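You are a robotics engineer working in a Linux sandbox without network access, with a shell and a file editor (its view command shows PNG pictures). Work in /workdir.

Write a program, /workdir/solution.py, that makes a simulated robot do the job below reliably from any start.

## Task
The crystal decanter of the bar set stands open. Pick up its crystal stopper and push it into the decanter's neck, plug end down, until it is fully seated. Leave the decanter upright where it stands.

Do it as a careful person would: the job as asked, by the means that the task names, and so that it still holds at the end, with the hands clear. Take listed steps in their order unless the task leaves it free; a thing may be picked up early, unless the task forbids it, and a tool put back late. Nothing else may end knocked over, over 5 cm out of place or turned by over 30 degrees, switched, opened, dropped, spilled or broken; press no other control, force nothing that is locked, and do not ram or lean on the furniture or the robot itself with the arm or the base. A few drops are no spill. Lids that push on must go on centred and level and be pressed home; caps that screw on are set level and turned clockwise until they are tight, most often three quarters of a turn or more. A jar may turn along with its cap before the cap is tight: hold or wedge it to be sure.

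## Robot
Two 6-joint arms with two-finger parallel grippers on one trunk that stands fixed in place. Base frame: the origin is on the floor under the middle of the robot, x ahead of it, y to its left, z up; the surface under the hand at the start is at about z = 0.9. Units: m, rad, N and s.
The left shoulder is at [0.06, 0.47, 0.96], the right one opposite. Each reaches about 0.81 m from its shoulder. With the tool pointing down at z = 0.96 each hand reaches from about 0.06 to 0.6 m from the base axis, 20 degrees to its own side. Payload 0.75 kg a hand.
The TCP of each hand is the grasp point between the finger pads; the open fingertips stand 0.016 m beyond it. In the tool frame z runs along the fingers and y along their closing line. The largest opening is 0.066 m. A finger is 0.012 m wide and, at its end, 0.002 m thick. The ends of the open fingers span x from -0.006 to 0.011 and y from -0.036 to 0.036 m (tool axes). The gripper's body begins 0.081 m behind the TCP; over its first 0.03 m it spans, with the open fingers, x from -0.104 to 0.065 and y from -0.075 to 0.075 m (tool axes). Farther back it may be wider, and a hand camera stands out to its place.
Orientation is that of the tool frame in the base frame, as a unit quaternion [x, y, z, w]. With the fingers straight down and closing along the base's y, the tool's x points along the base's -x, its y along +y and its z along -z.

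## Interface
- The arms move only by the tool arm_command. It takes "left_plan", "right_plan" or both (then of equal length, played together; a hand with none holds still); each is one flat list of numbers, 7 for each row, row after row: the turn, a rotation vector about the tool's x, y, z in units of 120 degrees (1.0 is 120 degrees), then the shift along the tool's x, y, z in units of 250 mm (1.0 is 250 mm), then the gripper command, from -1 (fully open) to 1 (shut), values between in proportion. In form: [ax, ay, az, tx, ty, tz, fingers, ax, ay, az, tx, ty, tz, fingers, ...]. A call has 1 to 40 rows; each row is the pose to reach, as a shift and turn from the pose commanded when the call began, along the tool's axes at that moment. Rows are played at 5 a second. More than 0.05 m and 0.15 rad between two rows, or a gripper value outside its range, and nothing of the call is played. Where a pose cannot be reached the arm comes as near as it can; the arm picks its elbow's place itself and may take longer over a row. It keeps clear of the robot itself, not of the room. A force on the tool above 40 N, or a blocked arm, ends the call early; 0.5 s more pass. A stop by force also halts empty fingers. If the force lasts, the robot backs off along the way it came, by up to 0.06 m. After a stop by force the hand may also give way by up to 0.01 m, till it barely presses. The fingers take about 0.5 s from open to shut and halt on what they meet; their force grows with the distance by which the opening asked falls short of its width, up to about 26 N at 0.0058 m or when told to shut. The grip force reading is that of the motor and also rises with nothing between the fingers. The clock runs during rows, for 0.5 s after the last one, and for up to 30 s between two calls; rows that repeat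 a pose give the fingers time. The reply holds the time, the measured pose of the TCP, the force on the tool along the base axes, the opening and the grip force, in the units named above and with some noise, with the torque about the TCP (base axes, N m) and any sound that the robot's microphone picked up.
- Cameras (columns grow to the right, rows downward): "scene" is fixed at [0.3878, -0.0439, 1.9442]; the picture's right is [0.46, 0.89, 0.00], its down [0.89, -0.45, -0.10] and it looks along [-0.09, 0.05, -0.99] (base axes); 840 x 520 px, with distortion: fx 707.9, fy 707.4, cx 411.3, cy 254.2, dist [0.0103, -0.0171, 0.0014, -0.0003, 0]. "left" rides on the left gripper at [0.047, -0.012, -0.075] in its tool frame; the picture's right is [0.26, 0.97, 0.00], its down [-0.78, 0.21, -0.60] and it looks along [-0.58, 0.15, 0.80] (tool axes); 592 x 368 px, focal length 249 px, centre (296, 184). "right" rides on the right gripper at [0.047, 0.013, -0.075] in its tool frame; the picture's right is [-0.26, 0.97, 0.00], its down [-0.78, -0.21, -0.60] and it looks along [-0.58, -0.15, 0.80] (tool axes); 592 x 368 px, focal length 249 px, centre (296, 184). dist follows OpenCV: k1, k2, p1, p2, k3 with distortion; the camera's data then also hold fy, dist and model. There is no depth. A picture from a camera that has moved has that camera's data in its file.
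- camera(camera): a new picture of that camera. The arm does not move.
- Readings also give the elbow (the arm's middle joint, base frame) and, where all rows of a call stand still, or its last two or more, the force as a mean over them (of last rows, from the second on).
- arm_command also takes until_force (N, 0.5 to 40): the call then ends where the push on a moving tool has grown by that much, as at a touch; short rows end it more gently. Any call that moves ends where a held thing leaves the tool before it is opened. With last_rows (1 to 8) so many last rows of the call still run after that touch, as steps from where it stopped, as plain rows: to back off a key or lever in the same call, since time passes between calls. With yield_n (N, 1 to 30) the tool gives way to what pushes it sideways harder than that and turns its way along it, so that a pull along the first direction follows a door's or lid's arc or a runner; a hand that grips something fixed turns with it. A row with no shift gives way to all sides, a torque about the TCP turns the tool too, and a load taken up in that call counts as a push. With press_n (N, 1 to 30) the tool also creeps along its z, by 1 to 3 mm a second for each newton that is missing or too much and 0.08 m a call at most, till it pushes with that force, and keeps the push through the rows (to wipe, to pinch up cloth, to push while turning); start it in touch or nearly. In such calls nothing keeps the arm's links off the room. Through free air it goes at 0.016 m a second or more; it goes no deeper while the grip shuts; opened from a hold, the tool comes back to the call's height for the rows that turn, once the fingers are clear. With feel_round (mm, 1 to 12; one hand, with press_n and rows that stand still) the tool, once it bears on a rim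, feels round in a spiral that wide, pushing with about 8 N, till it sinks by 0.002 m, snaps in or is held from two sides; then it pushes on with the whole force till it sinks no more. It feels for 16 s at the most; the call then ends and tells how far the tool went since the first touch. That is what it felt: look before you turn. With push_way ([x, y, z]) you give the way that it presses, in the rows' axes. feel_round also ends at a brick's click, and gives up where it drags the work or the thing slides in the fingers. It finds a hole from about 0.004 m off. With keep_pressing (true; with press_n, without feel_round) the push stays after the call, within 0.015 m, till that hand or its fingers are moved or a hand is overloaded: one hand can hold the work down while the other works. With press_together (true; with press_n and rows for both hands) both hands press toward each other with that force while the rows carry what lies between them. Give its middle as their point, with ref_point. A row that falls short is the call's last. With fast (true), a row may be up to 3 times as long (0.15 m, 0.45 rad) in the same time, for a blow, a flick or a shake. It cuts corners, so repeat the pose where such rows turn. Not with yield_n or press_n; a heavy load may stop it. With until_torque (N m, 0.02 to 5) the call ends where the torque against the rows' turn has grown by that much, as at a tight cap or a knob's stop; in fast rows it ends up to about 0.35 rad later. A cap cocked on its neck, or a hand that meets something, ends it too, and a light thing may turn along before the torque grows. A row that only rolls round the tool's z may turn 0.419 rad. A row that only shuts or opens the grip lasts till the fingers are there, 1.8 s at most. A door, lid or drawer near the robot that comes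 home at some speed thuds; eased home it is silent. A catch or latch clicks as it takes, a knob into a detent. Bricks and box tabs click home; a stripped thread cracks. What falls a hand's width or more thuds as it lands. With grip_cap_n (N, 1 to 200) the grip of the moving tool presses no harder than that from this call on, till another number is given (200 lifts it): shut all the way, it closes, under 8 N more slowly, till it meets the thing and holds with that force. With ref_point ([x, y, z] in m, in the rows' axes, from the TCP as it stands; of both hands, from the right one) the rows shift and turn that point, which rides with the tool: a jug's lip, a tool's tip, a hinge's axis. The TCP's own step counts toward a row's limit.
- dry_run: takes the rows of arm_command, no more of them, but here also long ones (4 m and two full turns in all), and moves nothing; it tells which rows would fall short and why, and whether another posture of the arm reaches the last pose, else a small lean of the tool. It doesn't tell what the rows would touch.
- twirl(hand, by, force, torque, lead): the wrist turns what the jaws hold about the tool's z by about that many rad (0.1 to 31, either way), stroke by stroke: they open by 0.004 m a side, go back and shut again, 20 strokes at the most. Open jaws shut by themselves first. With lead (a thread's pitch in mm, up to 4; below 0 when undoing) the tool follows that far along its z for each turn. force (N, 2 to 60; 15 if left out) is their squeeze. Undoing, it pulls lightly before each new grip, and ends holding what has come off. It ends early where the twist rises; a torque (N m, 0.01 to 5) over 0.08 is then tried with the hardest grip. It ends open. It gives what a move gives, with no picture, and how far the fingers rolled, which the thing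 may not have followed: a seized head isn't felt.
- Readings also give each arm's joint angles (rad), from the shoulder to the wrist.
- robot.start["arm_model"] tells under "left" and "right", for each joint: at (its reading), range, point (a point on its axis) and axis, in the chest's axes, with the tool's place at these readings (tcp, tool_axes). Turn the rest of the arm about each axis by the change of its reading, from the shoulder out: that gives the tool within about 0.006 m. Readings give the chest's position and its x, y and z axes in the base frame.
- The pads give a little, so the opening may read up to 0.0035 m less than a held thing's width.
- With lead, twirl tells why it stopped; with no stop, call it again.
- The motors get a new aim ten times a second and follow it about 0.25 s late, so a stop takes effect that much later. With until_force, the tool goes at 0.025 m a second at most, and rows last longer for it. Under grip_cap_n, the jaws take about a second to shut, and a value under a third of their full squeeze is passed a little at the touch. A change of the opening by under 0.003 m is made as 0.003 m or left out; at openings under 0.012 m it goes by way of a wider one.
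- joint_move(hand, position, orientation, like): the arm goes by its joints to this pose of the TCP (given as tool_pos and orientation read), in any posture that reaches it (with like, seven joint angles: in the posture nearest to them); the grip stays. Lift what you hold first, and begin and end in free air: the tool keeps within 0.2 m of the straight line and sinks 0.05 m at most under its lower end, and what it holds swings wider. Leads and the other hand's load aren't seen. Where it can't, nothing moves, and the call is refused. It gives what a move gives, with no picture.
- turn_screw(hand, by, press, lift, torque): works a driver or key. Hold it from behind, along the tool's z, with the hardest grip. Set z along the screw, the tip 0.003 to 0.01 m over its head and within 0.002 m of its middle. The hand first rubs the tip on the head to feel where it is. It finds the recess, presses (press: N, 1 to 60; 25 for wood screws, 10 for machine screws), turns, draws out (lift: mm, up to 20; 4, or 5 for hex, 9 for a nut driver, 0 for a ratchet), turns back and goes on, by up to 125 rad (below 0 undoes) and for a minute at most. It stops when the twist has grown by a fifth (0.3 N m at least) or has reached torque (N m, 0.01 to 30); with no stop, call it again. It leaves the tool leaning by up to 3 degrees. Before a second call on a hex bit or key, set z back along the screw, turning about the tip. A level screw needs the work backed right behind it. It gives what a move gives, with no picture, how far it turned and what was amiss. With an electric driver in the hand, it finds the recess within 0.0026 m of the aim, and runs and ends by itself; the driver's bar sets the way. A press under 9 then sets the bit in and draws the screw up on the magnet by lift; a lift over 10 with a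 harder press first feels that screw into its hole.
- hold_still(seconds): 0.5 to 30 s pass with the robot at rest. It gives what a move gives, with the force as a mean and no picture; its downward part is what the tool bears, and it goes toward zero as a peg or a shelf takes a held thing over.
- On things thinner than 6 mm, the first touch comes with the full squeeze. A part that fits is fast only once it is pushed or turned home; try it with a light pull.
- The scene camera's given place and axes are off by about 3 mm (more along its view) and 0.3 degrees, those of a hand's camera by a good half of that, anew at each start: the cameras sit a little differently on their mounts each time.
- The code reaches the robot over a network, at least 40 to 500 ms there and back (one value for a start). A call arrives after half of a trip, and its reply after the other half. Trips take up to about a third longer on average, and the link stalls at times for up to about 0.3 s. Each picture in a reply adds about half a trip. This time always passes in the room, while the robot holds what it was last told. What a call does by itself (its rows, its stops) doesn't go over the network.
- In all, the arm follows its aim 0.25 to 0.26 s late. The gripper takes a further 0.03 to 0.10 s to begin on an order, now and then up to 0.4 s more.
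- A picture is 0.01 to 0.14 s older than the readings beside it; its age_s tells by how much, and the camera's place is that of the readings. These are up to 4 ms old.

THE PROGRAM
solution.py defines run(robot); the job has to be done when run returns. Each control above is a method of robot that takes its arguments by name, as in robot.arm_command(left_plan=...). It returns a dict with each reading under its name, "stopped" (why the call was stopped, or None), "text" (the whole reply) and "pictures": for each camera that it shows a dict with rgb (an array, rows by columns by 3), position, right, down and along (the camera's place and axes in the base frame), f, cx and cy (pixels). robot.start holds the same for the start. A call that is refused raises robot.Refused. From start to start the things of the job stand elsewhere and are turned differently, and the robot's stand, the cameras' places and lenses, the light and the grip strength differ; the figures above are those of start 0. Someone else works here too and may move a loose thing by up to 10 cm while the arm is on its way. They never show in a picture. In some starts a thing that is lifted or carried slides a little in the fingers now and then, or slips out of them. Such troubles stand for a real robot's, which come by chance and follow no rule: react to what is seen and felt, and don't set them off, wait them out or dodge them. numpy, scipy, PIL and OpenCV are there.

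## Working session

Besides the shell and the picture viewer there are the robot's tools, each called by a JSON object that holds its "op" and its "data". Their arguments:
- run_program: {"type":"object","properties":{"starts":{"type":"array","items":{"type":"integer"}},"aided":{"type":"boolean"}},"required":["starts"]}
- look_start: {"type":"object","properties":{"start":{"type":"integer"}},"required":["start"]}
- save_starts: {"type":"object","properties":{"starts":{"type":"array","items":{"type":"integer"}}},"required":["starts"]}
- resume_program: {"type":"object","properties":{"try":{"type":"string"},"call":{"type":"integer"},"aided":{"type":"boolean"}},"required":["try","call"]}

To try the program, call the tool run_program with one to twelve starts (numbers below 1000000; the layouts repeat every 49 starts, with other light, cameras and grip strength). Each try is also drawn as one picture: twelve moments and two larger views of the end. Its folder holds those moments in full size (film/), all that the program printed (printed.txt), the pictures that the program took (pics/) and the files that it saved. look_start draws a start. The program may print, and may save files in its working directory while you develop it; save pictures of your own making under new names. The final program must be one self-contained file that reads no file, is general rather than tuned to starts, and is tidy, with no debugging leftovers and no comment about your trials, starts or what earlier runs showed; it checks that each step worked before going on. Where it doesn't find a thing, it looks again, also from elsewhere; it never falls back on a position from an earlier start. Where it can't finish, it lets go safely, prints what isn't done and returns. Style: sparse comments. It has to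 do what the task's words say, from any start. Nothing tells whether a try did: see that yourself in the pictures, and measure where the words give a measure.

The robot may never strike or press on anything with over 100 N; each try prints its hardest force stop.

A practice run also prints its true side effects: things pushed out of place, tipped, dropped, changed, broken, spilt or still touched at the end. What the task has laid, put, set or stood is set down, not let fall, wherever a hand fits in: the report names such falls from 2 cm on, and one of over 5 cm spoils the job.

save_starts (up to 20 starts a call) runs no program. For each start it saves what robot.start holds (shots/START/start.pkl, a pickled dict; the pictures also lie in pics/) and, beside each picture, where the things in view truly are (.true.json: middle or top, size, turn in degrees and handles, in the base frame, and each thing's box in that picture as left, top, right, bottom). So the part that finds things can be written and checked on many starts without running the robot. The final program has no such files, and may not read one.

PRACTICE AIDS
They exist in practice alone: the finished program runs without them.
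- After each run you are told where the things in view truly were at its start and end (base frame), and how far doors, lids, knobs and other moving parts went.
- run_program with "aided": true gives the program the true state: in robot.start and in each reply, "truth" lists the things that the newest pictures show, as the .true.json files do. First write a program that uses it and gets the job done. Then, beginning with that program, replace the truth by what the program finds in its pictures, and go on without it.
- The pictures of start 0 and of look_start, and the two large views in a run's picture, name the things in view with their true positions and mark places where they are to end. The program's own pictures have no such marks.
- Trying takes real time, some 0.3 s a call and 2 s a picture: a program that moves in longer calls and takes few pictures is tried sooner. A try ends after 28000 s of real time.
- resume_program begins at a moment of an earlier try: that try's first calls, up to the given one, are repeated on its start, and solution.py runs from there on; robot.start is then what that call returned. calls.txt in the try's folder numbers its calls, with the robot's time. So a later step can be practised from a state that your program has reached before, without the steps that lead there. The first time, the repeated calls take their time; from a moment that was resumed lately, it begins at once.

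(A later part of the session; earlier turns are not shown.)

```bash
cd /workdir && cat src/a_geom.py src/b_vision.py
```

```text
"""Put the crystal stopper into the decanter and press it home."""
import copy
import itertools
import re
from functools import cached_property

import cv2
import numpy as np
from scipy.optimize import least_squares
from scipy.spatial.transform import Rotation

TABLE = 0.9
WORK_CENTRE, WORK_REACH = (0.44, 0.02), (0.28, 0.52)
AHEAD, LEFT, UP = np.eye(3)
MM = 0.001
DEG = np.pi / 180


class Trouble(Exception):
    """A step did not work out."""


# ---------------------------------------------------------------- geometry

def rot(vector):
    return cv2.Rodrigues(np.asarray(vector, float))[0]


def rotvec(matrix):
    return Rotation.from_matrix(matrix[:3, :3]).as_rotvec()


def about(axis, angles):
    angles, cross = np.asarray(angles)[..., None, None], np.cross(np.eye(3), axis)
    return np.eye(3) + np.sin(angles) * cross + (1 - np.cos(angles)) * (cross @ cross)


def pose(place=(0, 0, 0), axes=np.eye(3)):
    matrix = np.zeros(np.broadcast_shapes(np.shape(place)[:-1], axes.shape[:-2]) + (4, 4))
    matrix[..., :3, :3], matrix[..., :3, 3], matrix[..., 3, 3] = axes, place, 1
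    return matrix


def inv(matrix):
    return pose(-matrix[:3, :3].T @ matrix[:3, 3], matrix[:3, :3].T)


def apply(matrix, points):
    return np.asarray(points) @ matrix[:3, :3].T + matrix[:3, 3]


def turned(axis, angles):
    return pose(axes=about(axis, angles))


def shifted(matrix, by):
    return pose(by) @ matrix


def twist(step, centre):
    """The motion that turns by step[3:] about centre and shifts by step[:3]."""
    turn = rot(step[3:])
    return pose(centre - turn @ centre + step[:3], turn)


def backed(tool, by):
    return tool @ pose(-UP * by)


def lean_of(matrix):
    return np.arccos(np.clip(matrix[..., 2, 2], -1, 1))


def norm(vectors):
    return np.linalg.norm(vectors, axis=-1)


def combinations(*ranges):
    return np.array(list(itertools.product(*ranges))).T


def circle(z, radius):
    angles = np.arange(24) * np.pi / 12
    return np.c_[radius * np.cos(angles), radius * np.sin(angles), np.full(24, z)] * MM


def square(z, half, chamfer):
    corner = np.array([[half, half - chamfer, z], [half - chamfer, half, z]]) * MM
    return np.vstack([corner @ rot(UP * k * np.pi / 2).T for k in range(4)])


# Convex parts, with the origin in the middle of the foot.
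STOPPER = [
    np.vstack([circle(0, 12.5), circle(1.8, 13.3), circle(24, 13.8)]),
    np.vstack([circle(24, 13.8), circle(31.5, 18.3)]),
    np.vstack([square(31.5, 20.3, 2), square(41, 30.5, 4.7), square(56.3, 30.5, 4.7), square(63.5, 23.6, 3.6)]),
]
DECANTER = [
    np.vstack([square(0, 42, 4), square(3, 44, 4), square(148, 44, 4), square(150.4, 41.6, 3), circle(164, 22.7)]),
    np.vstack([circle(164, 22.7), circle(170.7, 18.1)]),
    np.vstack([circle(170.7, 18.1), circle(177, 18.1)]),
    np.vstack([circle(177, 18.1), circle(182.2, 27.3), circle(187.2, 28.3), circle(189, 23.8)]),
]
HEAD = 0.0487
HEAD_WIDTH = 0.061
LIP = 0.189
SEAT_DEPTH = 0.0218
QUARTERS = turned(UP, np.arange(4) * np.pi / 2)
# The outline of an open finger as the hand's camera sees it, in the tool frame.
FINGER = np.array([[11.6, 54.3, -10], [8.5, 33.6, 17.5], [-2.4, 33.5, 18.6], [-18.4, 37.7, -30]]) * MM


def resting(lean, step, span=360, roll=0):
    """Poses on the table with this lean, every step degrees of yaw, the middle of the head over the origin."""
    place = turned(LEFT, lean * DEG) @ turned(UP, roll * DEG) @ pose(-UP * HEAD)
    place = shifted(place, UP * (TABLE - apply(place, np.vstack(STOPPER))[:, 2].min()))
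    return turned(UP, np.arange(0, span, step) * DEG) @ place


UPRIGHT = resting(0, 7.5, 90)
# Upright; on its top; on the plug and an edge of the head; on a side of the head; on the plug and a corner.
RESTS = [UPRIGHT, resting(180, 7.5, 90), resting(66.3, 7.5), resting(90, 7.5), resting(56, 7.5, roll=45)]


# ---------------------------------------------------------------- vision

def sample(image, pixels, outside=cv2.BORDER_REPLICATE):
    pixels = pixels.astype(np.float32)
    return cv2.remap(image, pixels[..., 0], pixels[..., 1], cv2.INTER_LINEAR, borderMode=outside)


def blur(image, sigma):
    return cv2.GaussianBlur(image, (0, 0), sigma)


class View:
    """A picture free of distortion, and the pose of its camera."""

    def __init__(self, picture):
        self.rgb = np.ascontiguousarray(picture["rgb"])
        self.focal = np.array([picture["f"], picture.get("fy", picture["f"])])
        self.centre = np.array([picture["cx"], picture["cy"]]) - 0.5
        if np.any(picture.get("dist", 0)):
            lens = np.diag([*self.focal, 1.0])
            lens[:2, 2] = self.centre
            maps = cv2.initUndistortRectifyMap(lens, np.asarray(picture["dist"], float), None, lens,
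                                               self.rgb.shape[1::-1], cv2.CV_32FC1)
            self.rgb = cv2.remap(self.rgb, *maps, cv2.INTER_CUBIC, borderMode=cv2.BORDER_REPLICATE)
        axes = np.column_stack([picture["right"], picture["down"], picture["along"]])
        self.read_pose = pose(picture["position"], Rotation.from_matrix(axes).as_matrix())
        self.pose = self.read_pose
        self.clear = np.zeros(self.rgb.shape[:2], np.float32)
        self.clear[3:-3, 3:-3] = 1

    def project(self, points):
        local = (np.asarray(points) - self.pose[:3, 3]) @ self.pose[:3, :3]
        return local[..., :2] / np.maximum(local[..., 2:], MM) * self.focal + self.centre

    def shows(self, pixels):
        return sample(self.clear, np.atleast_2d(pixels)[None], cv2.BORDER_CONSTANT)[0] > 0.5

    def cover(self, mask, shape, place):
        """Blank the shape's silhouette, with a small margin, in a mask of this view."""
        for part in shape:
            hull = cv2.convexHull(self.project(apply(place, part)).clip(-5000, 5000).astype(np.int32))
            cv2.fillConvexPoly(mask, hull, 0)
            cv2.polylines(mask, [hull], True, 0, 7)
        return mask

    def without(self, shape, place):
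        view = copy.copy(self)
        view.clear = self.cover(self.clear.copy(), shape, place)
        return view

    @cached_property
    def tones(self):
        """Brightness and two colour contrasts, on a log scale."""
        red, green, blue = cv2.split(np.log(self.rgb.astype(np.float32) + 12))
        return blur(cv2.merge([(red + green + blue) / 3, 2.5 * (red - blue), 2.5 * green - 1.25 * (red + blue)]), 0.6)

    @cached_property
    def borders(self):
        return border_maps(self)

    @cached_property
    def busy(self):
        grey = self.tones[..., 0]
        return (cv2.morphologyEx(grey, cv2.MORPH_GRADIENT, np.ones((3, 3))) > 0.2).astype(np.float32)

    @cached_property
    def wood(self):
        red, green, blue = cv2.split(blur(self.rgb.astype(np.float32), 1) + 2)
        brown = (red > 1.18 * green) & (red < 2.2 * green) & (green > blue) & (green < 2.3 * blue)
        return cv2.erode((brown & (red > 25) & (red < 215)) * self.clear, np.ones((5, 5)))

    @cached_property
    def wood_hue(self):
        return np.median(self.tones[..., 1][self.wood > 0]) if self.wood.any() else 1.4


def contrast(first, second):
    step = np.sqrt(np.square(first - second).sum(-1))
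    return step / (step + 0.35)


def border_evidence(inner, outer, farther, farthest):
    """High at an edge that has calm ground outside it."""
    return contrast(inner, outer) - 0.5 * contrast(outer, farther) - 0.2 * contrast(farther, farthest)


def outline(shape, view, place, step=2.0):
    """Points along the silhouette, in the world, and their outward normals in the picture."""
    hulls = []
    for part in shape:
        corners = apply(place, part)
        pixels = view.project(corners)
        order = cv2.convexHull(pixels.astype(np.float32), returnPoints=False)[:, 0]
        after = np.roll(order, -1)
        sides = pixels[after] - pixels[order]
        lengths = norm(sides) + 1e-9
        hulls.append((corners[order], corners[after], pixels[order], lengths, sides[:, ::-1] * [1, -1] / lengths[:, None]))
    points, normals = [], []
    for own in hulls:
        starts, ends, _, lengths, outward = own
        run = np.r_[0, np.cumsum(lengths)]
        marks = np.arange(step / 2, run[-1], max(step, run[-1] / 600))
        side = np.searchsorted(run, marks) - 1
        along = starts[side] + (ends - starts)[side] * ((marks - run[side]) / lengths[side])[:, None]
        beside = view.project(along) + 0.7 * outward[side]
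        free = np.ones(len(marks), bool)
        for other in hulls:
            if other is not own:
                free &= (beside @ other[4].T - (other[2] * other[4]).sum(1)).max(1) > 0
        points.append(along[free])
        normals.append(outward[side][free])
    return np.vstack(points), np.vstack(normals)


class Edges:
    """The evidence across an outline in some views, and how each degree of freedom moves that outline."""
    STEP = 0.5

    def __init__(self, trace, views, place, freedom, centre, reach):
        self.offsets = np.arange(-reach, reach + self.STEP, self.STEP)
        line = np.arange(-reach - 1, reach + 5 + self.STEP, self.STEP)
        profiles, slopes, self.total = [], [], 0
        for view in views:
            points, normals = trace(view, place)
            self.total += len(points)
            pixels = view.project(points)
            seen = view.shows(pixels)
            if seen.sum() < 3:
                continue
            points, normals, pixels = points[seen], normals[seen], pixels[seen]
            tones = sample(view.tones, pixels[:, None] + normals[:, None] * line[:, None])
            count = len(self.offsets)
            profiles.append(border_evidence(*(tones[:, k:k + count] for k in (0, 4, 8, 12))))
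            moved = points + 0.01 * (freedom[:, None, :3] + np.cross(freedom[:, None, 3:], points - centre))
            slopes.append(100 * ((view.project(moved) - pixels) * normals).sum(-1).T)
        self.profiles = np.vstack(profiles or [np.zeros((1, len(self.offsets)), np.float32)])
        self.slopes = np.vstack(slopes or [np.zeros((1, len(freedom)))])

    def scores(self, steps, slack=0):
        profiles = cv2.dilate(self.profiles, np.ones((1, 2 * slack + 1)))
        index = np.rint((steps @ self.slopes.T - self.offsets[0]) / self.STEP).astype(int)
        return profiles[np.arange(len(profiles)), index.clip(0, len(self.offsets) - 1)].mean(-1)

    def climb(self, step, spent, widths):
        """Mean shift to the nearest peak, against a prior of which spent is used up already."""
        weights = np.maximum(self.profiles, 0) ** 2
        for width in widths:
            near = weights * np.exp(-0.5 * ((self.offsets - (self.slopes @ step)[:, None]) / width) ** 2)
            mass = near.sum(1) + 1e-9
            trust = mass / (mass + 0.1 * width) / width ** 2 * 0.15
            system = self.slopes.T * trust
            step = np.linalg.solve(system @ self.slopes + np.eye(len(step)),
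                                   system @ (near @ self.offsets / mass) - spent)
        return step


def fit(trace, views, place, freedom, centre):
    """Move place by the rows of freedom (twists about centre, one sigma each) till the outline meets the edges."""
    freedom = np.asarray(freedom, float)
    spent = np.zeros(len(freedom))
    draws = np.random.default_rng(0).normal(size=(3000, len(freedom)))
    widest = np.percentile(norm(Edges(trace, views, place, freedom, centre, 1).slopes), 80)
    for spread in (1, 0.3, 0):
        reach = int(np.clip(3 * widest * spread, 6, 70))
        edges = Edges(trace, views, twist(spent @ freedom, centre) @ place, freedom, centre, reach)
        steps = np.zeros((1, len(freedom)))
        if spread:
            tries = draws * spread
            merit = edges.scores(tries, slack=max(1, reach // 8)) - 0.004 * np.square(tries + spent).sum(1)
            steps = np.vstack([steps, tries[np.argsort(-merit)[:6]]])
        widths = np.geomspace(max(1.5, reach / 10), 0.8, 14)
        steps = np.array([edges.climb(step, spent, widths) for step in steps])
        merit = edges.scores(steps) - 0.002 * np.square(steps + spent).sum(1)
        spent = spent + steps[merit.argmax()]
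    score = edges.scores(steps)[merit.argmax()] * min(1, len(edges.profiles) / np.clip(edges.total / 2, 1, 80))
    return twist(spent @ freedom, centre) @ place, float(score)


def freedoms(x=0, y=0, z=0, roll=0, pitch=0, yaw=0, axes=np.eye(3)):
    """Independent spreads in millimetres and degrees, along and about the given axes."""
    spreads = np.array([x * MM, y * MM, z * MM, roll * DEG, pitch * DEG, yaw * DEG])
    return (np.diag(spreads) @ np.kron(np.eye(2), axes.T))[spreads > 0]


def middle_of(shape, place):
    return apply(place, UP * (HEAD if shape is STOPPER else 0.55 * LIP))


def fit_shape(shape, views, place, freedom):
    return fit(lambda view, at: outline(shape, view, at), views, place, freedom, middle_of(shape, place))


def finger_edges(view, tool):
    points, normals = [], []
    for side in (1, -1):
        chain = apply(tool, FINGER * [1, side, 1])
        for start, end, count in zip(chain, chain[1:], (30, 16, 30)):
            points.append(start + (end - start) * np.linspace(0.1, 0.9, count)[:, None])
            run = view.project(end) - view.project(start)
            normals.append(np.tile(side * run[::-1] * [-1, 1] / norm(run), (count, 1)))
    return np.vstack(points), np.vstack(normals)
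```

```bash
cd /workdir && cat src/c_search.py src/d_arm.py
```

```text
def border_maps(view):
    """Evidence of a border at each pixel, for sixteen outward directions."""
    height, width = view.clear.shape
    maps = np.zeros((16, height, width), np.float32)
    for k in range(16):
        way = np.array([np.cos(k * np.pi / 8), np.sin(k * np.pi / 8)])
        layers = [cv2.warpAffine(view.tones, np.c_[np.eye(2), -way * offset], (width, height),
                                 borderMode=cv2.BORDER_REPLICATE) for offset in (-1, 1, 3, 5)]
        maps[k] = cv2.dilate(border_evidence(*layers), np.ones((3, 3))) * view.clear
    return maps


def glassiness(shape, view, place):
    """From 0 to 1: the inside of the silhouette is full of fine edges and greyer than the table."""
    rim = view.project(outline(shape, view, place)[0])
    inside = np.vstack([rim.mean(0) + (rim - rim.mean(0)) * share for share in (0.3, 0.5, 0.7, 0.85)])
    inside = inside[view.shows(inside)][None]
    if inside.shape[1] < 20:
        return 0.0
    busy = sample(view.busy, inside).mean()
    greyer = view.wood_hue - np.median(sample(view.tones, inside)[..., 1])
    return float(np.clip((busy - 0.12) / 0.25, 0, 1) * np.clip((greyer - 0.15) / 0.35, 0, 1))


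def search(shape, view, rests, centre=WORK_CENTRE, reach=WORK_REACH, keep=8):
    """Slide the shape, in each of its resting poses, over a part of the table; the best fits come first."""
    maps, found = view.borders, []
    height, width = view.clear.shape
    cell = 0.04
    steps = np.array(list(itertools.product((np.arange(16) - 7.5) * cell / 16, repeat=2)), np.float32)
    for x, y in itertools.product(*(mid + np.arange(cell / 2 - half, half, cell) for mid, half in zip(centre, reach))):
        middle = middle_of(shape, shifted(rests[0], (x, y, 0)))
        depth = apply(inv(view.pose), middle)[2]
        pixels = view.project(middle + np.c_[2 * steps, np.zeros(len(steps))])
        if depth < 0.08 or (sample(view.busy, pixels[None])[0] * view.shows(pixels)).mean() < 0.04:
            continue
        best = (-1, None)
        for rest in rests:
            place = shifted(rest, (x, y, 0))
            points, normals = outline(shape, view, place, step=max(2, 0.004 * view.focal[0] / depth))
            pixels = view.project(points)
            slopes = np.array([view.project(points + way * MM) - pixels for way in np.eye(3)[:2]]) / MM
            moved = (pixels.ravel() + 0.5).astype(np.float32) + steps @ slopes.reshape(2, -1).astype(np.float32)
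            moved = moved.astype(np.int32)
            layer = np.rint(np.arctan2(normals[:, 1], normals[:, 0]) * 8 / np.pi).astype(np.int32) % 16
            scores = maps.take((layer * height + moved[:, 1::2].clip(0, height - 1)) * width
                               + moved[:, ::2].clip(0, width - 1)).mean(1)
            if scores.max() > best[0]:
                best = scores.max(), shifted(place, (*steps[scores.argmax()], 0))
        found.append((best[1], best[0] * glassiness(shape, view, best[1])))
    fits = [fit_shape(shape, [view], place, freedoms(2, 2, yaw=3)) for place, _ in ranked(found)[:keep]]
    return ranked((place, score * glassiness(shape, view, place)) for place, score in fits)


def ranked(fits):
    return sorted(fits, key=lambda item: -item[1])


def identify(shape, views, families, spot):
    """The pose near a spot that the views bear out best, of those that the first view suggests."""
    def judged(place, freedom, weight=1.0):
        place, score = fit_shape(shape, views, place, freedom)
        return place, weight * score * glassiness(shape, views[0], place)

    fits = ranked(judged(place, freedoms(2, 2, yaw=2)) for rests in families
                  for place, _ in search(shape, views[0], rests, spot[:2], (0.04, 0.04), keep=3)[:2])
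    if fits and fits[0][1] < 0.33 and shape is STOPPER:
        fits += [judged(place, freedoms(5, 5, 5, 8, 8, 8), 0.85) for place, _ in fits[:6]]
    return ranked(fits + [(None, 0.0)])[0]


def newcomers(view, before):
    """Points over the table where something with fine edges has turned up since an earlier view of a fixed camera."""
    change = (norm(blur(view.tones - before.tones, 1)) > 0.2) * cv2.dilate(view.busy, np.ones((5, 5)))
    change, spots = blur(change, 10), []
    peaks = np.argwhere((change == cv2.dilate(change, np.ones((41, 41)))) & (change > 0.2))
    for row, column in sorted(peaks, key=lambda peak: -change[tuple(peak)]):
        ray = view.pose[:3, :3] @ np.r_[((column, row) - view.centre) / view.focal, 1]
        spots.append(view.pose[:3, 3] + ray * (TABLE + 0.03 - view.pose[2, 3]) / ray[2])
    return [spot for spot in spots if (np.abs(spot[:2] - WORK_CENTRE) < WORK_REACH).all()]


def grain(view, ground, sigma):
    """The wood's grain as the view shows it on a grid of table points, and where it shows wood at all."""
    pixels = view.project(ground)
    rays = ground - view.pose[:3, 3]
    usable = (rays @ view.pose[:3, 2] > 0.03) & (-rays[..., 2] > 0.22 * norm(rays))
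    mask = usable * (sample(view.wood, pixels, cv2.BORDER_CONSTANT) > 0.9).astype(np.float32)
    grey = sample(view.tones[..., 0].copy(), pixels) * mask
    fine, coarse = (blur(grey, s) / (blur(mask, s) + 1e-4) for s in (sigma, 6 * sigma))
    return ((fine - coarse) * mask)[::2, ::2].copy(), mask[::2, ::2]


def grain_matches(view, reference, cell, reach, half=12):
    """Pairs of table points, as the view and the reference place them, and how sharp each pair is along x and y."""
    spot = view.pose[:2, 3] + 0.15 * view.pose[:2, 2]
    axis = np.arange(-0.3, 0.3, cell / 2)
    ground = np.dstack([*np.meshgrid(spot[0] + axis, spot[1] + axis, indexing="ij"), np.full((len(axis),) * 2, TABLE)])
    (own, own_mask), (other, other_mask) = grain(view, ground, 1.6), grain(reference, ground, 1.6)
    ground, margin, rows = ground[::2, ::2], half + reach, []
    covered = np.minimum(*(cv2.blur(mask, (2 * half + 1,) * 2) for mask in (own_mask, other_mask)))
    for i, j in itertools.product(range(margin, len(ground) - margin, int(0.016 / cell)), repeat=2):
        if covered[i, j] < 0.7:
            continue
        likeness = cv2.matchTemplate(other[i - margin:i + margin + 1, j - margin:j + margin + 1],
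                                     own[i - half:i + half + 1, j - half:j + half + 1], cv2.TM_CCOEFF_NORMED)
        a, b = np.unravel_index(likeness.argmax(), likeness.shape)
        if likeness[a, b] < 0.5 or min(a, b) == 0 or max(a, b) == 2 * reach:
            continue
        before, after = likeness[[a - 1, a], [b, b - 1]], likeness[[a + 1, a], [b, b + 1]]
        bend = 2 * likeness[a, b] - before - after + 1e-6
        shift = (np.array([a, b]) - reach + (after - before) / (2 * bend)) * cell
        rows.append([*ground[i, j], *(ground[i, j, :2] + shift), *np.minimum(1, np.sqrt(bend / 0.15))])
    return np.array(rows).reshape(-1, 7)


def register(view, reference, freedom):
    """Match the table's grain with the reference view, moving the view by the rows of freedom (one sigma each).

    Gives the amounts of these motions and their covariance, or None if too little of the grain agrees.
    """
    first, amounts = view.pose, np.zeros(len(freedom))
    eye = first[:3, 3]

    def misses(amounts, rays, pairs, scale):
        moved = twist(amounts @ freedom, eye) @ first
        turned = rays @ moved[:3, :3].T
        hits = moved[:2, 3] + turned[:, :2] * (TABLE - moved[2, 3]) / np.minimum(turned[:, 2:], -MM)
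        miss = ((hits - pairs[:, 3:5]) * pairs[:, 5:]).ravel() / MM
        return np.r_[np.sign(miss) * scale * np.sqrt(np.log1p((miss / scale) ** 2)), amounts]

    levels = [(1.5 * MM, 8, (2, 0.7)), (1.5 * MM, 3, (0.5,))]
    if norm(freedom[:, 3:].ravel()) > 1.2 * DEG:
        levels.insert(0, (2.5 * MM, 20, (10, 4, 1.5)))
    for cell, reach, scales in levels:
        pairs = grain_matches(view, reference, cell, reach)
        rays = apply(inv(view.pose), pairs[:, :3])
        for scale in scales:
            result = least_squares(misses, amounts, args=(rays, pairs, scale))
            amounts = result.x
        view.pose = twist(amounts @ freedom, eye) @ first
    view.pose = first
    agreeing = (norm(result.fun[:2 * len(pairs)].reshape(-1, 2)) < 0.55).sum()
    if agreeing < max(25, 0.55 * len(pairs)) or norm(amounts) > 6:
        return None
    return amounts, np.linalg.inv(result.jac.T @ result.jac)


# ---------------------------------------------------------------- arms

OPEN, SHUT = -1.0, 1.0
UPPER_ARM, ELBOW_OFFSET, FOREARM, WRIST_TO_TCP = 0.3, 0.0596, 0.3, 0.2
# Half the dead band that friction gives each joint, and how far gravity lets each sink (rad).
FRICTION = np.array([3.5, 14, 5, 4, 5, 5]) * 1e-3
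SAG = np.array([0, 14, 6, 0, 1, 0]) * 1e-3
# Spread of the errors in the six joint readings, the arm's place and the camera's turn; their drift between looks.
ERROR_SPREAD = np.r_[np.array([0.8, 0.4, 0.4, 3, 1.5, 2]) * DEG, np.array([5, 5, 2]) * MM, [0.3 * DEG] * 3]
ERROR_DRIFT = np.r_[[0.06 * DEG] * 3, [0.12 * DEG] * 3, [0.5 * MM] * 3, [0] * 3]
# Spheres (x, y, z, radius) round an open finger, and round the gripper with its camera and the wrist.
FINGER_SPHERES = np.array([(3, 37, 10, 8), (0, 43, -10, 14), (-5, 50, -35, 20), (-8, 55, -62, 24)]) * MM
BODY_SPHERES = np.array([(x, y, -100, 30) for x in (-78, -20, 38) for y in (-50, 0, 50)]
                        + [(47, 0, -80, 30), (-115, 0, -105, 38), (0, 0, -150, 50), (0, 0, -200, 50)]) * MM
OPEN_HAND, SHUT_HAND = (np.vstack([finger, finger * (1, -1, 1, 1), BODY_SPHERES])
                        for finger in (FINGER_SPHERES, FINGER_SPHERES - (0, 0.033, 0, 0)))


def pointing(place, heading, tilt):
    """A tool pose with a level closing line, the fingers tilted from straight down toward heading."""
    return pose(place, about(UP, heading) @ about(LEFT, np.pi - tilt))


def step_between(first, second):
    return np.r_[second[:3, 3] - first[:3, 3], rotvec(second @ inv(first))]


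def between(first, second, share):
    return twist(step_between(first, second) * share, first[:3, 3]) @ first


def eased(seconds):
    count = int(5 * seconds) + 2
    shares = np.arange(1, count + 1) / count
    return shares - 0.7 * np.sin(2 * np.pi * shares) / (2 * np.pi)


class Arm:
    """Kinematics of one arm: waist, shoulder, elbow and a spherical wrist. Takes stacks of poses, too."""

    def __init__(self, start, name):
        model = start["arm_model"][name]
        self.shoulder = np.add(model["point"][1], start["chest position"])
        self.sense = np.sign(model["axis"][0][2])
        self.limits = np.delete(np.array(model["range"]), 2, axis=0)

    def chain(self, q):
        """The tool's pose and the elbow's place."""
        q = np.moveaxis(q, -1, 0)
        upper = about(UP, self.sense * q[0]) @ about(LEFT, q[1])
        fore = upper @ about(LEFT, q[2])
        axes = fore @ about(UP, self.sense * q[3]) @ about(LEFT, q[4]) @ about(UP, self.sense * q[5])
        elbow = self.shoulder + upper @ np.array([ELBOW_OFFSET, 0, UPPER_ARM])
        return pose(elbow + FOREARM * fore[..., 2] + WRIST_TO_TCP * axes[..., 2], axes), elbow

    def forward(self, q):
        return self.chain(q)[0]

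    def joints(self, tool):
        """Elbow up and wrist bent forward; a pose too far away gives the stretched arm."""
        x, y, z = np.moveaxis(tool[..., :3, 3] - WRIST_TO_TCP * tool[..., :3, 2] - self.shoulder, -1, 0)
        upper, kink = np.hypot(UPPER_ARM, ELBOW_OFFSET), np.arctan2(ELBOW_OFFSET, UPPER_ARM)
        bend = np.arccos(np.clip((x * x + y * y + z * z - upper ** 2 - FOREARM ** 2) / (2 * upper * FOREARM), -1, 1))
        lift = np.arctan2(np.hypot(x, y), z) - np.arctan2(FOREARM * np.sin(bend), upper + FOREARM * np.cos(bend))
        heading = np.arctan2(y, x)
        wrist = about(LEFT, -lift - bend) @ about(UP, -heading) @ tool[..., :3, :3]
        return np.stack([self.sense * heading, lift - kink, bend + kink,
                         self.sense * np.arctan2(wrist[..., 1, 2], wrist[..., 0, 2]), lean_of(wrist),
                         self.sense * np.arctan2(wrist[..., 2, 1], -wrist[..., 2, 0])], -1)

    def heading(self, points):
        return np.arctan2(points[..., 1] - self.shoulder[1], points[..., 0] - self.shoulder[0])

    def ease(self, q):
        """The least margin, in rad, that these angles leave to the joints' stops and to the singular postures."""
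        stops = np.minimum(q - self.limits[:, 0], self.limits[:, 1] - q).min(-1)
        return np.minimum(stops, np.minimum(0.6 * (q[..., 2] - 0.42), q[..., 4] - 0.2))


class Link:
    """The robot's controls and its ear: the plug snaps as it goes home and pops as it comes loose."""

    def __init__(self, robot):
        self.robot, self.start, self.snapped = robot, robot.start, False

    def call(self, control, **arguments):
        try:
            reply = getattr(self.robot, control)(**arguments)
        except self.robot.Refused as refusal:
            raise Trouble(f"a call was refused ({refusal})") from refusal
        for sound in re.findall(r"snap|click|pop", " ".join(re.findall(r"heard:.*", reply["text"]))):
            self.snapped = sound != "pop"
        return reply

    def view(self, camera):
        return View(self.call("camera", camera=camera)["pictures"][camera])


class Hand:
    """One arm with its gripper and camera. Poses are readings less the errors that the camera has shown."""

    def __init__(self, link, name):
        self.link, self.name, self.arm = link, name, Arm(link.start, name)
        self.note(link.start)
        self.grip, self.held, self.hold_seen, self.calibrated = OPEN, None, False, False
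        self.error, self.covariance = np.zeros(12), np.diag(ERROR_SPREAD ** 2)
        self.view = View(link.start["pictures"][name])
        self.mount, self.mount_known = inv(self.tool) @ self.view.pose, False
        self.command = self.leading(self.q)

    def note(self, reply):
        axes = Rotation.from_quat(reply[self.name + "_orientation"]).as_matrix()
        self.q = self.arm.joints(pose(reply[self.name + "_tool_pos"], axes))
        self.width, self.push = reply[self.name + "_width"], reply[self.name + "_wrist_force"][2]

    @property
    def tool(self):
        return self.forward(self.q)

    @property
    def lead(self):
        """Where each joint's command lies in its dead band, from -1 to 1."""
        return (self.arm.joints(self.command) - self.q + SAG) / FRICTION

    @property
    def gripping(self):
        return self.grip == SHUT and self.width > 0.5 * HEAD_WIDTH

    @property
    def load(self):
        return self.tool @ self.held

    def leading(self, q, lead=0):
        return self.arm.forward(q - SAG + FRICTION * lead)

    def forward(self, q):
        return shifted(self.arm.forward(q + self.error[:6]), self.error[6:9])

    def joints(self, tool):
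        return self.arm.joints(shifted(tool, -self.error[6:9])) - self.error[:6]

    def camera(self, error):
        return shifted(self.arm.forward(self.q + error[:6]), error[6:9]) @ pose(axes=rot(error[9:])) @ self.mount

    def spheres(self, q, shape=OPEN_HAND):
        """Centres and radii of spheres round the hand and the forearm at these joint angles."""
        tool, elbow = self.arm.chain(q + self.error[:6])
        hand = shape[:, :3] @ np.swapaxes(tool[..., :3, :3], -1, -2) + tool[..., None, :3, 3]
        wrist = hand[..., -1:, :]
        forearm = wrist + (elbow[..., None, :] - wrist) * np.array([[0.2], [0.4], [0.6]])
        return np.concatenate([hand, forearm], -2) + self.error[6:9], np.r_[shape[:, 3], [0.045] * 3]

    def play(self, commands, **options):
        """Send command poses as rows; gives the reason for an early stop, or None."""
        for first in range(0, len(commands), 40):
            rows = []
            for command in commands[first:first + 40]:
                step = inv(self.command) @ command
                rows += [*(rotvec(step) / (120 * DEG)), *(step[:3, 3] / 0.25), self.grip]
            reply = self.link.call("arm_command", **{self.name + "_plan": np.array(rows).tolist()}, **options)
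            self.note(reply)
            stopped = reply["stopped"] or ("out of reach" if "out of reach" in reply["text"] else None)
            self.command = self.leading(self.q) if stopped else command
            if self.held is not None and not self.gripping:
                self.held = None
                raise Trouble("the stopper slipped out of the fingers")
            if stopped:
                return stopped
        return None

    def follow(self, path, touching=False):
        """Run through joint angles, leading each joint by its sag and friction."""
        before, start, lead, commands = self.q, self.q, self.lead.clip(-1, 1), [self.command]
        for q in path:
            lead = np.clip(lead + (q - before) / 1e-3, -1, 1)
            goal, last = self.leading(q, lead), commands[-1]
            parts = int((norm(step_between(last, goal).reshape(2, 3)) / (0.045, 0.14)).max()) + 1
            commands += [between(last, goal, (k + 1) / parts) for k in range(parts)]
            before = q
        stopped = self.play(commands[1:] + commands[-1:])
        if touching:
            return
        # The commanded pose can't be read, but in free air the arm rests within its dead band.
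        lead = np.where((self.q - start) * lead > 3e-3, lead, self.lead.clip(-1, 1))
        self.command = self.leading(self.q, lead + 0.3 * (self.lead - lead).clip(-1, 1))
        if stopped or norm((self.tool - self.forward(before))[:3, 3]) > 0.05:
            raise Trouble(f"the {self.name} arm did not get there ({stopped or 'it lags behind'})")

    def line(self, tool, speed=0.05, touching=False):
        step = step_between(self.tool, tool)
        seconds = max(norm(step[:3]) / speed, norm(step[3:]) / 0.3)
        path = self.joints(np.array([between(self.tool, tool, share) for share in eased(seconds)]))
        if self.arm.ease(path[-1]) < min(-0.05, self.arm.ease(self.q)):
            raise Trouble(f"the {self.name} arm is at the end of its reach")
        self.follow(path, touching)

    def settle(self, tool, weights, tries):
        """Creep up on a pose till the miss along the base axes, times the weights, is under a millimetre."""
        for _ in range(tries):
            miss = step_between(self.tool, tool)
            if norm(weights @ miss[:3]) < MM and norm(miss[3:]) < 0.8 * DEG:
                return
            self.line(tool, 0.04)
        if norm(weights @ step_between(self.tool, tool)[:3]) > 0.008:
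            raise Trouble(f"the {self.name} arm does not settle")

    def rise(self, height):
        """Go straight up, correcting the drift on the way."""
        start = self.tool
        for share in (0.2, 0.5, 1):
            self.line(shifted(start, UP * height * share), 0.04)

    def relax(self):
        """Stop pushing, without moving."""
        self.play([between(self.command, self.leading(self.q), share) for share in (0.25, 0.5, 0.75, 1, 1)])

    def set_grip(self, grip):
        self.grip, self.held = grip, None
        self.play([self.command] * 5)

    def bear_down(self, reading):
        """Push straight down till the force reads this much; the arm then gives way by itself."""
        rows = [shifted(self.command, -UP * depth) for depth in np.arange(0.003, 0.075, 0.003)]
        if not self.play(rows, until_force=float(np.clip(reading - self.push, 2, 40))):
            self.relax()

    def look(self, reference=None):
        """Take a picture; if it shows enough of the table, learn from it where the hand truly is."""
        view = self.link.view(self.name)
        view.pose = self.camera(self.error)
        if self.grip == OPEN and not self.mount_known:
            tool, score = fit(finger_edges, [view], self.tool, freedoms(2, 2, 2), self.tool[:3, 3])
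            if score > 0.25:
                self.mount, self.mount_known = inv(tool) @ self.tool @ self.mount, True
                view.pose = self.camera(self.error)
        for side in (1, -1):
            ends = view.project(apply(self.tool, (FINGER + LEFT * (self.width / 2 - 0.034)) * (1, side, 1)))
            ends[[0, 3]] += 8 * (ends[[0, 3]] - ends[[1, 2]])
            cv2.fillPoly(view.clear, [ends.astype(np.int32)], 0)
            cv2.polylines(view.clear, [ends.astype(np.int32)], True, 0, 9)
        if self.held is not None:
            self.check_hold(view)
        view.placed, self.view = reference is not None and self.calibrate(view, reference), view
        return view

    def would_see(self, tool, points):
        """Which points the camera would show from this tool pose, past the fingers and what they hold."""
        return self.view.shows(self.view.project(apply(self.view.pose @ inv(tool @ self.mount), points)))

    def calibrate(self, view, reference):
        """A Kalman update of the errors from the table's grain."""
        self.covariance = self.covariance + np.diag(ERROR_DRIFT ** 2)
        slopes = np.array([step_between(view.pose, self.camera(self.error + nudge)) for nudge in np.eye(12) * 1e-4]) / 1e-4
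        root = np.linalg.cholesky(self.covariance)
        match = register(view, reference, root.T @ slopes)
        if match:
            self.error, self.covariance = self.error + root @ match[0], root @ match[1] @ root.T
            view.pose, self.calibrated = self.camera(self.error), True
        return bool(match)

    def check_hold(self, view):
        """Measure how the stopper sits in the fingers, and blank it in the view."""
        tool = self.tool

        def refit(slide, pivot, x=0, z=0):
            freedom = freedoms(slide, 1, slide, 1, pivot, 1, axes=tool[:3, :3])
            place, score = fit_shape(STOPPER, [view], tool @ pose((x * MM, 0, z * MM)) @ self.held, freedom)
            return place, score * (0.9 if x or z else 1)

        fits = [refit(2, 3), refit(5, 8)]
        if ranked(fits)[0][1] < 0.3:
            fits += [refit(4, 10, x, z) for x in (-12, 0, 12) for z in (-10, 0, 10, 20, 30)]
        place, score = ranked(fits)[0]
        self.hold_seen = score > 0.21
        if self.hold_seen:
            self.held = inv(tool) @ place
        view.cover(view.clear, STOPPER, tool @ self.held)
```

```bash
cd /workdir && cat src/e_plan.py
```

```text
# ---------------------------------------------------------------- planning

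CELL = 0.005
GRID = np.stack(np.meshgrid(np.arange(0.1, 0.9, CELL), np.arange(-0.6, 0.6, CELL), [TABLE], indexing="ij"), -1)[:, :, 0]
CLUTTER_HEIGHT = 0.12
HOVER = 0.012
APPROACH = 0.06
REGRASP_COST = 1.0
STOPPER_RADII = np.array([0.04, 0.017])
# The stopper in the tool frame, for each angle between its axis and the fingers.
HOLDS = np.array([inv(pointing(UP * HEAD, 0, angle * DEG)) for angle in range(-140, 141, 5)])


def distances(mask):
    return cv2.distanceTransform(np.pad(mask, 1).astype(np.uint8), cv2.DIST_L2, 5)[1:-1, 1:-1] * CELL


def lookup(grid, points):
    index = np.rint((points[..., :2] - GRID[0, 0, :2]) / CELL).astype(int).clip(0, np.array(grid.shape) - 1)
    return grid[index[..., 0], index[..., 1]]


def stopper_centres(places):
    return places[..., None, :3, 3] + places[..., None, :3, 2] * np.array([[HEAD], [0.012]])


class Room:
    """What is known of the table: the decanter, the loose stopper, bare wood and clutter."""

    def __init__(self):
        self.decanter = self.stopper = None
        self.bare = self.inland = self.uncluttered = np.ones(GRID.shape[:2])

    def chart(self, view):
        """Map the bare wood round the decanter, the table's edge before it and the clutter beyond it."""
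        pixels = view.project(GRID)
        ours = np.ones_like(view.clear)
        for shape, place in ((DECANTER, self.decanter), (STOPPER, self.stopper)):
            if place is not None:
                view.cover(ours, shape, place)
        ours = sample(cv2.erode(ours, np.ones((7, 7))), pixels) < 0.5
        wood = sample(view.wood * (1 - view.busy), pixels, cv2.BORDER_CONSTANT) > 0.5
        near = (norm(GRID - self.decanter[:3, 3]) < 0.12) & (GRID[..., 0] > self.decanter[0, 3] - 0.04)
        hue = sample(blur(view.tones, 2), pixels)[..., 2]
        wood &= np.abs(hue - np.median(hue[near & (wood | ours)])) < 0.12
        wood |= ours & (distances(~wood) < 0.05) & np.maximum.accumulate(wood & ~ours)
        labels = cv2.connectedComponents(cv2.medianBlur(wood.astype(np.uint8), 7))[1]
        bare = np.isin(labels, labels[near]) & (labels > 0)
        floor = ~np.maximum.accumulate(bare) & (GRID[..., 0] < 0.45)
        self.bare, self.inland, self.uncluttered = distances(bare), distances(~floor), distances(bare | ours | floor)

    def depth(self, stopper):
        """How far the plug is in the neck; negative if it is elsewhere."""
        foot = stopper[:3, 3] - self.decanter[:3, 3]
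        return LIP - foot[2] if norm(foot[:2]) < 0.01 and foot[2] > LIP / 2 else -1.0

    def fit_stopper(self, view, place, freedom):
        if self.decanter is not None and self.depth(place) > -0.005:
            view = view.without(DECANTER, self.decanter)
        return fit_shape(STOPPER, [view], place, freedom)

    def gaps(self, centres, radii):
        """The least gap between spheres and the decanter, and the least height over the table."""
        height = centres[..., 2] - TABLE
        if self.decanter is None:
            return (height - radii - LIP - 0.045).min(-1), (height - radii).min(-1)
        local = apply(inv(self.decanter), centres)
        body = norm((np.abs(local) - (0.045, 0.045, 0.155)).clip(0))
        neck = np.hypot((norm(local[..., :2]) - 0.029).clip(0), (local[..., 2] - LIP).clip(0))
        return (np.minimum(body, neck) - radii).min(-1), (height - radii).min(-1)

    def stopper_gap(self, centres, radii):
        return ((norm(centres[..., None, :] - stopper_centres(self.stopper)) - STOPPER_RADII).min(-1) - radii).min(-1)

    def hazard(self, points):
        """A rough chance that the stopper, dropped from these points, bounces off the table or into the clutter."""
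        bounce = 0.01 + 0.25 * (points[..., 2] - TABLE - 0.03).clip(0)
        return np.exp(-lookup(self.inland, points) / bounce) + 0.3 * np.exp(-lookup(self.bare, points) / bounce)

    def doubt(self, centres, radii):
        """How deep the spheres may reach into clutter, whose height is not known."""
        beside = radii + 0.01 - lookup(self.uncluttered, centres)
        return np.minimum(beside, TABLE + CLUTTER_HEIGHT + radii - centres[..., 2]).clip(0).max(-1)

    def strain(self, hand, tools, shape=OPEN_HAND):
        """The cost of tool poses: high near the arm's limits and near things, infinite where they can't be taken."""
        cost = np.full(tools.shape[:-2], np.inf)
        able = lean_of(tools) > 114 * DEG
        q = hand.joints(tools[able])
        ease = hand.arm.ease(q)
        able[able], q, ease = ease > 0.1, q[ease > 0.1], ease[ease > 0.1]
        centres, radii = hand.spheres(q, shape)
        gap, height = self.gaps(centres, radii)
        body = (centres[..., 2] - radii - TABLE)[:, 2 * len(FINGER_SPHERES):].min(-1)
        gap = np.minimum(gap, 2 * body)
        value = (0.12 / (ease - 0.07)) ** 2 + (0.015 / np.maximum(gap, MM)) ** 2 + 8 * self.doubt(centres, radii)
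        value += 0.1 * (q[:, 3] + q[:, 5]) ** 2
        cost[able] = np.where((gap > 0.008) & (height > 0.002), value, np.inf)
        return cost

    def clearance(self, hand, q):
        """At these joint angles: the least gap between the arm with its load and anything known, and the doubt."""
        centres, radii = hand.spheres(q)
        if hand.held is not None:
            centres = np.concatenate([centres, stopper_centres(hand.forward(q) @ hand.held)], -2)
            radii = np.r_[radii, STOPPER_RADII]
        gap = np.minimum(*self.gaps(centres, radii))
        if hand.held is None and self.stopper is not None:
            gap = np.minimum(gap, self.stopper_gap(centres, radii))
        return gap, self.doubt(centres, radii)

    def route(self, hand, goal):
        """Joint angles to pass on the way to a tool pose: clear of things, short, and with a load well over the table."""
        ends = []
        for tool in (hand.tool, goal):
            inward = (hand.arm.shoulder - tool[:3, 3]) * (1, 1, 0)
            asides, rises = [inward * share for share in (0, 0.12, 0.3)], [0, 0.05, 0.12, 0.2]
            if hand.held is not None:
                asides, rises = asides + [AHEAD * 0.04, AHEAD * 0.09, LEFT * 0.06, -LEFT * 0.06], rises + [-0.1, -0.17]
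            q = hand.joints(pose([aside + UP * rise for aside in asides for rise in rises]) @ tool)
            able = (hand.arm.ease(q) > 0.05) & (self.clearance(hand, q)[0] > 0.02)
            ends.append(q[able | (np.arange(len(q)) == 0)])
        routes = np.array([[hand.q, first, second, ends[1][0]] for first, second in itertools.product(*ends)])
        steps = np.diff(routes, axis=1)
        q = (routes[:, :-1, None] + steps[:, :, None] * np.linspace(0, 1, 16)[:, None]).reshape(len(routes), -1, 6)
        gap, doubt = self.clearance(hand, q)
        shortfall = (np.minimum(gap[:, [0, -1]].min(1), 0.035) - gap.min(1)).clip(0)
        cost = norm(steps * (1, 1, 1, 0.3, 0.3, 0.1)).sum(1) + 0.05 * (norm(steps) > 0.01).sum(1)
        cost += 100 * shortfall + (shortfall / 0.005) ** 2 + 40 * (0.04 - gap).clip(0).mean(1) + 10 * doubt.max(1)
        if hand.held is not None:
            heads = stopper_centres(hand.forward(q) @ hand.held)[:, :, 0]
            cost += 100 * (self.hazard(heads[:, 1:]) * norm(np.diff(heads, axis=1))).sum(1)
        best = cost.argmin()
        if shortfall[best] > 0.02 and gap[best].min() < 0.005:
            raise Trouble(f"the {hand.name} arm has no clear way")
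        return routes[best]

    def grasps(self, stoppers, hold):
        """Tool poses for each of the head's four sides, kept off the table."""
        tools = stoppers[..., None, :, :] @ QUARTERS @ inv(hold)
        short = (TABLE + 0.024 + 0.03 * np.abs(tools[..., 2, 1]) - tools[..., 2, 3]).clip(0)
        return tools @ pose(-UP * (short / np.maximum(-tools[..., 2, 2], 0.5))[..., None])

    def grasp_costs(self, hand, stoppers, hold):
        tools = self.grasps(stoppers, hold)
        cost = self.strain(hand, tools) + 0.4 * ((lean_of(tools) / DEG - 150) / 30) ** 2
        cost[np.abs(tools[..., 2, 1]) > 0.65] = np.inf
        able = np.isfinite(cost)
        cost[able] = np.maximum(cost[able], self.strain(hand, backed(tools[able], APPROACH)))
        return cost

    def insertion(self, hand, hold):
        """The cost of inserting with this hold, and the stopper's pose with its foot level with the lip."""
        mouths = pose(self.decanter[:3, 3] + UP * LIP) @ turned(UP, np.arange(0, 360, 5) * DEG)
        angle = np.arctan2(-hold[0, 2], -hold[2, 2]) / DEG
        cost = self.strain(hand, shifted(mouths, UP * HOVER) @ inv(hold))
        cost += 0.5 * ((angle - 35) / 25) ** 2 + (max(angle - 48, 0) / 7) ** 2
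        return cost.min(), mouths[cost.argmin()]

    def sighting(self, hand, over_mouth):
        """A pose beside the mouth from which neither the fingers nor the held stopper hide the decanter."""
        around, distance, tilt = combinations(np.arange(0, 360, 20) * DEG, (0.07, 0.11), np.arange(0, 50, 10) * DEG)
        places = over_mouth[:3, 3] + about(UP, around) @ AHEAD * distance[:, None]
        tools = pointing(places, hand.arm.heading(places), tilt)
        skin = apply(self.decanter, np.vstack([circle(0, 44), circle(75, 44), circle(150, 44), circle(185, 28)]))
        shown = np.array([hand.would_see(tool, skin).mean() for tool in tools])
        way = norm(places - hand.tool[:3, 3]) + distance
        cost = self.strain(hand, tools).clip(0, 99) + 10 * (0.8 - shown).clip(0) + 12 * self.hazard(places) + 10 * way
        return tools[np.argmin(cost + np.abs(np.pi - tilt - lean_of(over_mouth)))]

    def lookouts(self, hand, target):
        """Tool poses that show the target between and beyond the fingertips, with their costs."""
        swing, tilt, distance = combinations((0, -25, 25), (15, 30, 45), (0.18, 0.24, 0.3))
        tools = pointing(target, hand.arm.heading(target) + swing * DEG, tilt * DEG)
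        tools = tools @ pose(AHEAD * 0.035 - UP * distance[:, None])
        cost = self.strain(hand, tools) + distance + 0.005 * np.abs(tilt - 30) + 0.5 * norm(tools[:, :3, 3] - hand.tool[:3, 3])
        if self.decanter is not None and norm((target - self.decanter[:3, 3])[:2]) > 0.06:
            sight = ((tools @ hand.mount)[:, None, :3, 3] - target) * np.linspace(0.1, 1, 10)[:, None] + target
            cost += 30 * -self.gaps(sight, 0.035)[0].clip(None, 0)
        return [(value, hand, tool) for value, tool in zip(cost, tools) if np.isfinite(value)]

    def pushes(self, hand, way):
        """The cost of the best push of the stopper along a level way, and its first and last tool poses."""
        head = middle_of(STOPPER, self.stopper) * (1, 1, 0) + UP * (TABLE + 0.034)
        heading, tilt, back, aside = combinations(range(0, 360, 20), (0, 20, 40, 52), (0.05, 0.065, 0.085), (0, -1, 1))
        line = head + np.cross(UP, way) * 0.012 * aside[:, None]
        first, last = (pointing(line + way * reach, heading * DEG, tilt * DEG) for reach in (-back[:, None], 0.025))
        path = np.array([shifted(first, UP * 0.1), shifted(first, UP * 0.04), first, (first + last) / 2, last])
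        cost = self.strain(hand, path, SHUT_HAND).max(0) + 10 * back + np.abs(aside)
        cost[(self.stopper_gap(*hand.spheres(hand.joints(path[:3]), SHUT_HAND)) < 0.003).any(0)] = np.inf
        best = cost.argmin()
        return cost[best], first[best], last[best]

    def stands(self):
        """Where the stopper could be set down: upright, or else lying, if it is not upright now."""
        spots = GRID[::6, ::6].reshape(-1, 3)
        spots = spots[(lookup(self.bare, spots) > 0.05) & (norm(spots - self.decanter[:3, 3]) > 0.115)]
        spots = spots[np.argsort(norm(spots - self.decanter[:3, 3]))[:100]]
        rests, lean = resting(0, 15, 90), lean_of(self.stopper) / DEG
        if lean > 30:
            rests = np.vstack([rests, resting(102 if lean > 120 else 66.3, 30)])
        return (pose(spots * (1, 1, 0))[:, None] @ rests).reshape(-1, 4, 4)


class Plan:
    """The cheapest chain of grasps and set-downs that ends with the stopper over the decanter's mouth."""

    def __init__(self, room, hands):
        self.room, self.hands, self.stands = room, hands, room.stands()
        self.options = list(itertools.product(hands, HOLDS))
        direct = np.array([room.insertion(*option)[0] for option in self.options])
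        costs = np.array([room.grasp_costs(hand, self.stands, hold).min(-1) for hand, hold in self.options])
        rest = REGRASP_COST + 8 * room.hazard(self.stands[:, :3, 3] + UP * 0.15)
        self.onward = direct
        for _ in range(3):
            self.after_stand = rest + (costs + self.onward[:, None]).min(0, initial=np.inf)
            self.onward = np.minimum(direct, (costs + self.after_stand).min(1, initial=np.inf))

    def costs(self, stopper):
        lifted = shifted(stopper, UP * max(self.room.depth(stopper) + HOVER, 0))
        return np.array([self.room.grasp_costs(hand, lifted, hold) for hand, hold in self.options]) + self.onward[:, None]

    def grasp(self, stopper):
        """The hand to take the stopper with and the tool's pose in the stopper's frame, or None."""
        costs = self.costs(stopper)
        option, side = np.unravel_index(costs.argmin(), costs.shape)
        if not np.isfinite(costs.min()):
            return None
        hand, hold = self.options[option]
        return hand, inv(stopper) @ self.room.grasps(stopper, hold)[side]

    def shove(self):
        """The hand and the first and last tool poses of the push that best brings the stopper into the open."""
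        room, best = self.room, (np.inf, None)
        middle = GRID.reshape(-1, 3)[np.argmax(room.bare.clip(0, 0.1) - 0.05 * norm(GRID - room.decanter[:3, 3]))]
        for way in about(UP, np.arange(0, 360, 20) * DEG) @ AHEAD:
            goal = shifted(room.stopper, way * 0.06)
            head = middle_of(STOPPER, goal)
            crowded = max(0.16 - norm((head - room.decanter[:3, 3])[:2]), 0)
            if room.gaps(stopper_centres(goal), STOPPER_RADII)[0] < -0.01 or lookup(room.inland, head) < 0.03:
                continue
            value = min(self.costs(goal).min(), 15) + 100 * crowded + 40 * room.hazard(head) + 10 * norm(head - middle)
            for hand in self.hands:
                cost, first, last = room.pushes(hand, way)
                best = min(best, (value + cost, (hand, first, last)), key=lambda item: item[0])
        if best[1] is None:
            raise Trouble("no hand can get at the stopper")
        return best[1]

    def stand(self, hand):
        """Where to set the held stopper down for another grasp; None if it had better go straight to the decanter."""
        costs = self.room.grasp_costs(hand, self.stands, hand.held) + self.after_stand[:, None]
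        direct = self.room.insertion(hand, hand.held)[0]
        if not np.isfinite(min(direct, costs.min(initial=np.inf))):
            raise Trouble("the stopper can't be brought to the decanter")
        if direct <= costs.min(initial=np.inf):
            return None
        stand, side = np.unravel_index(costs.argmin(), costs.shape)
        return self.stands[stand] @ QUARTERS[side]
```

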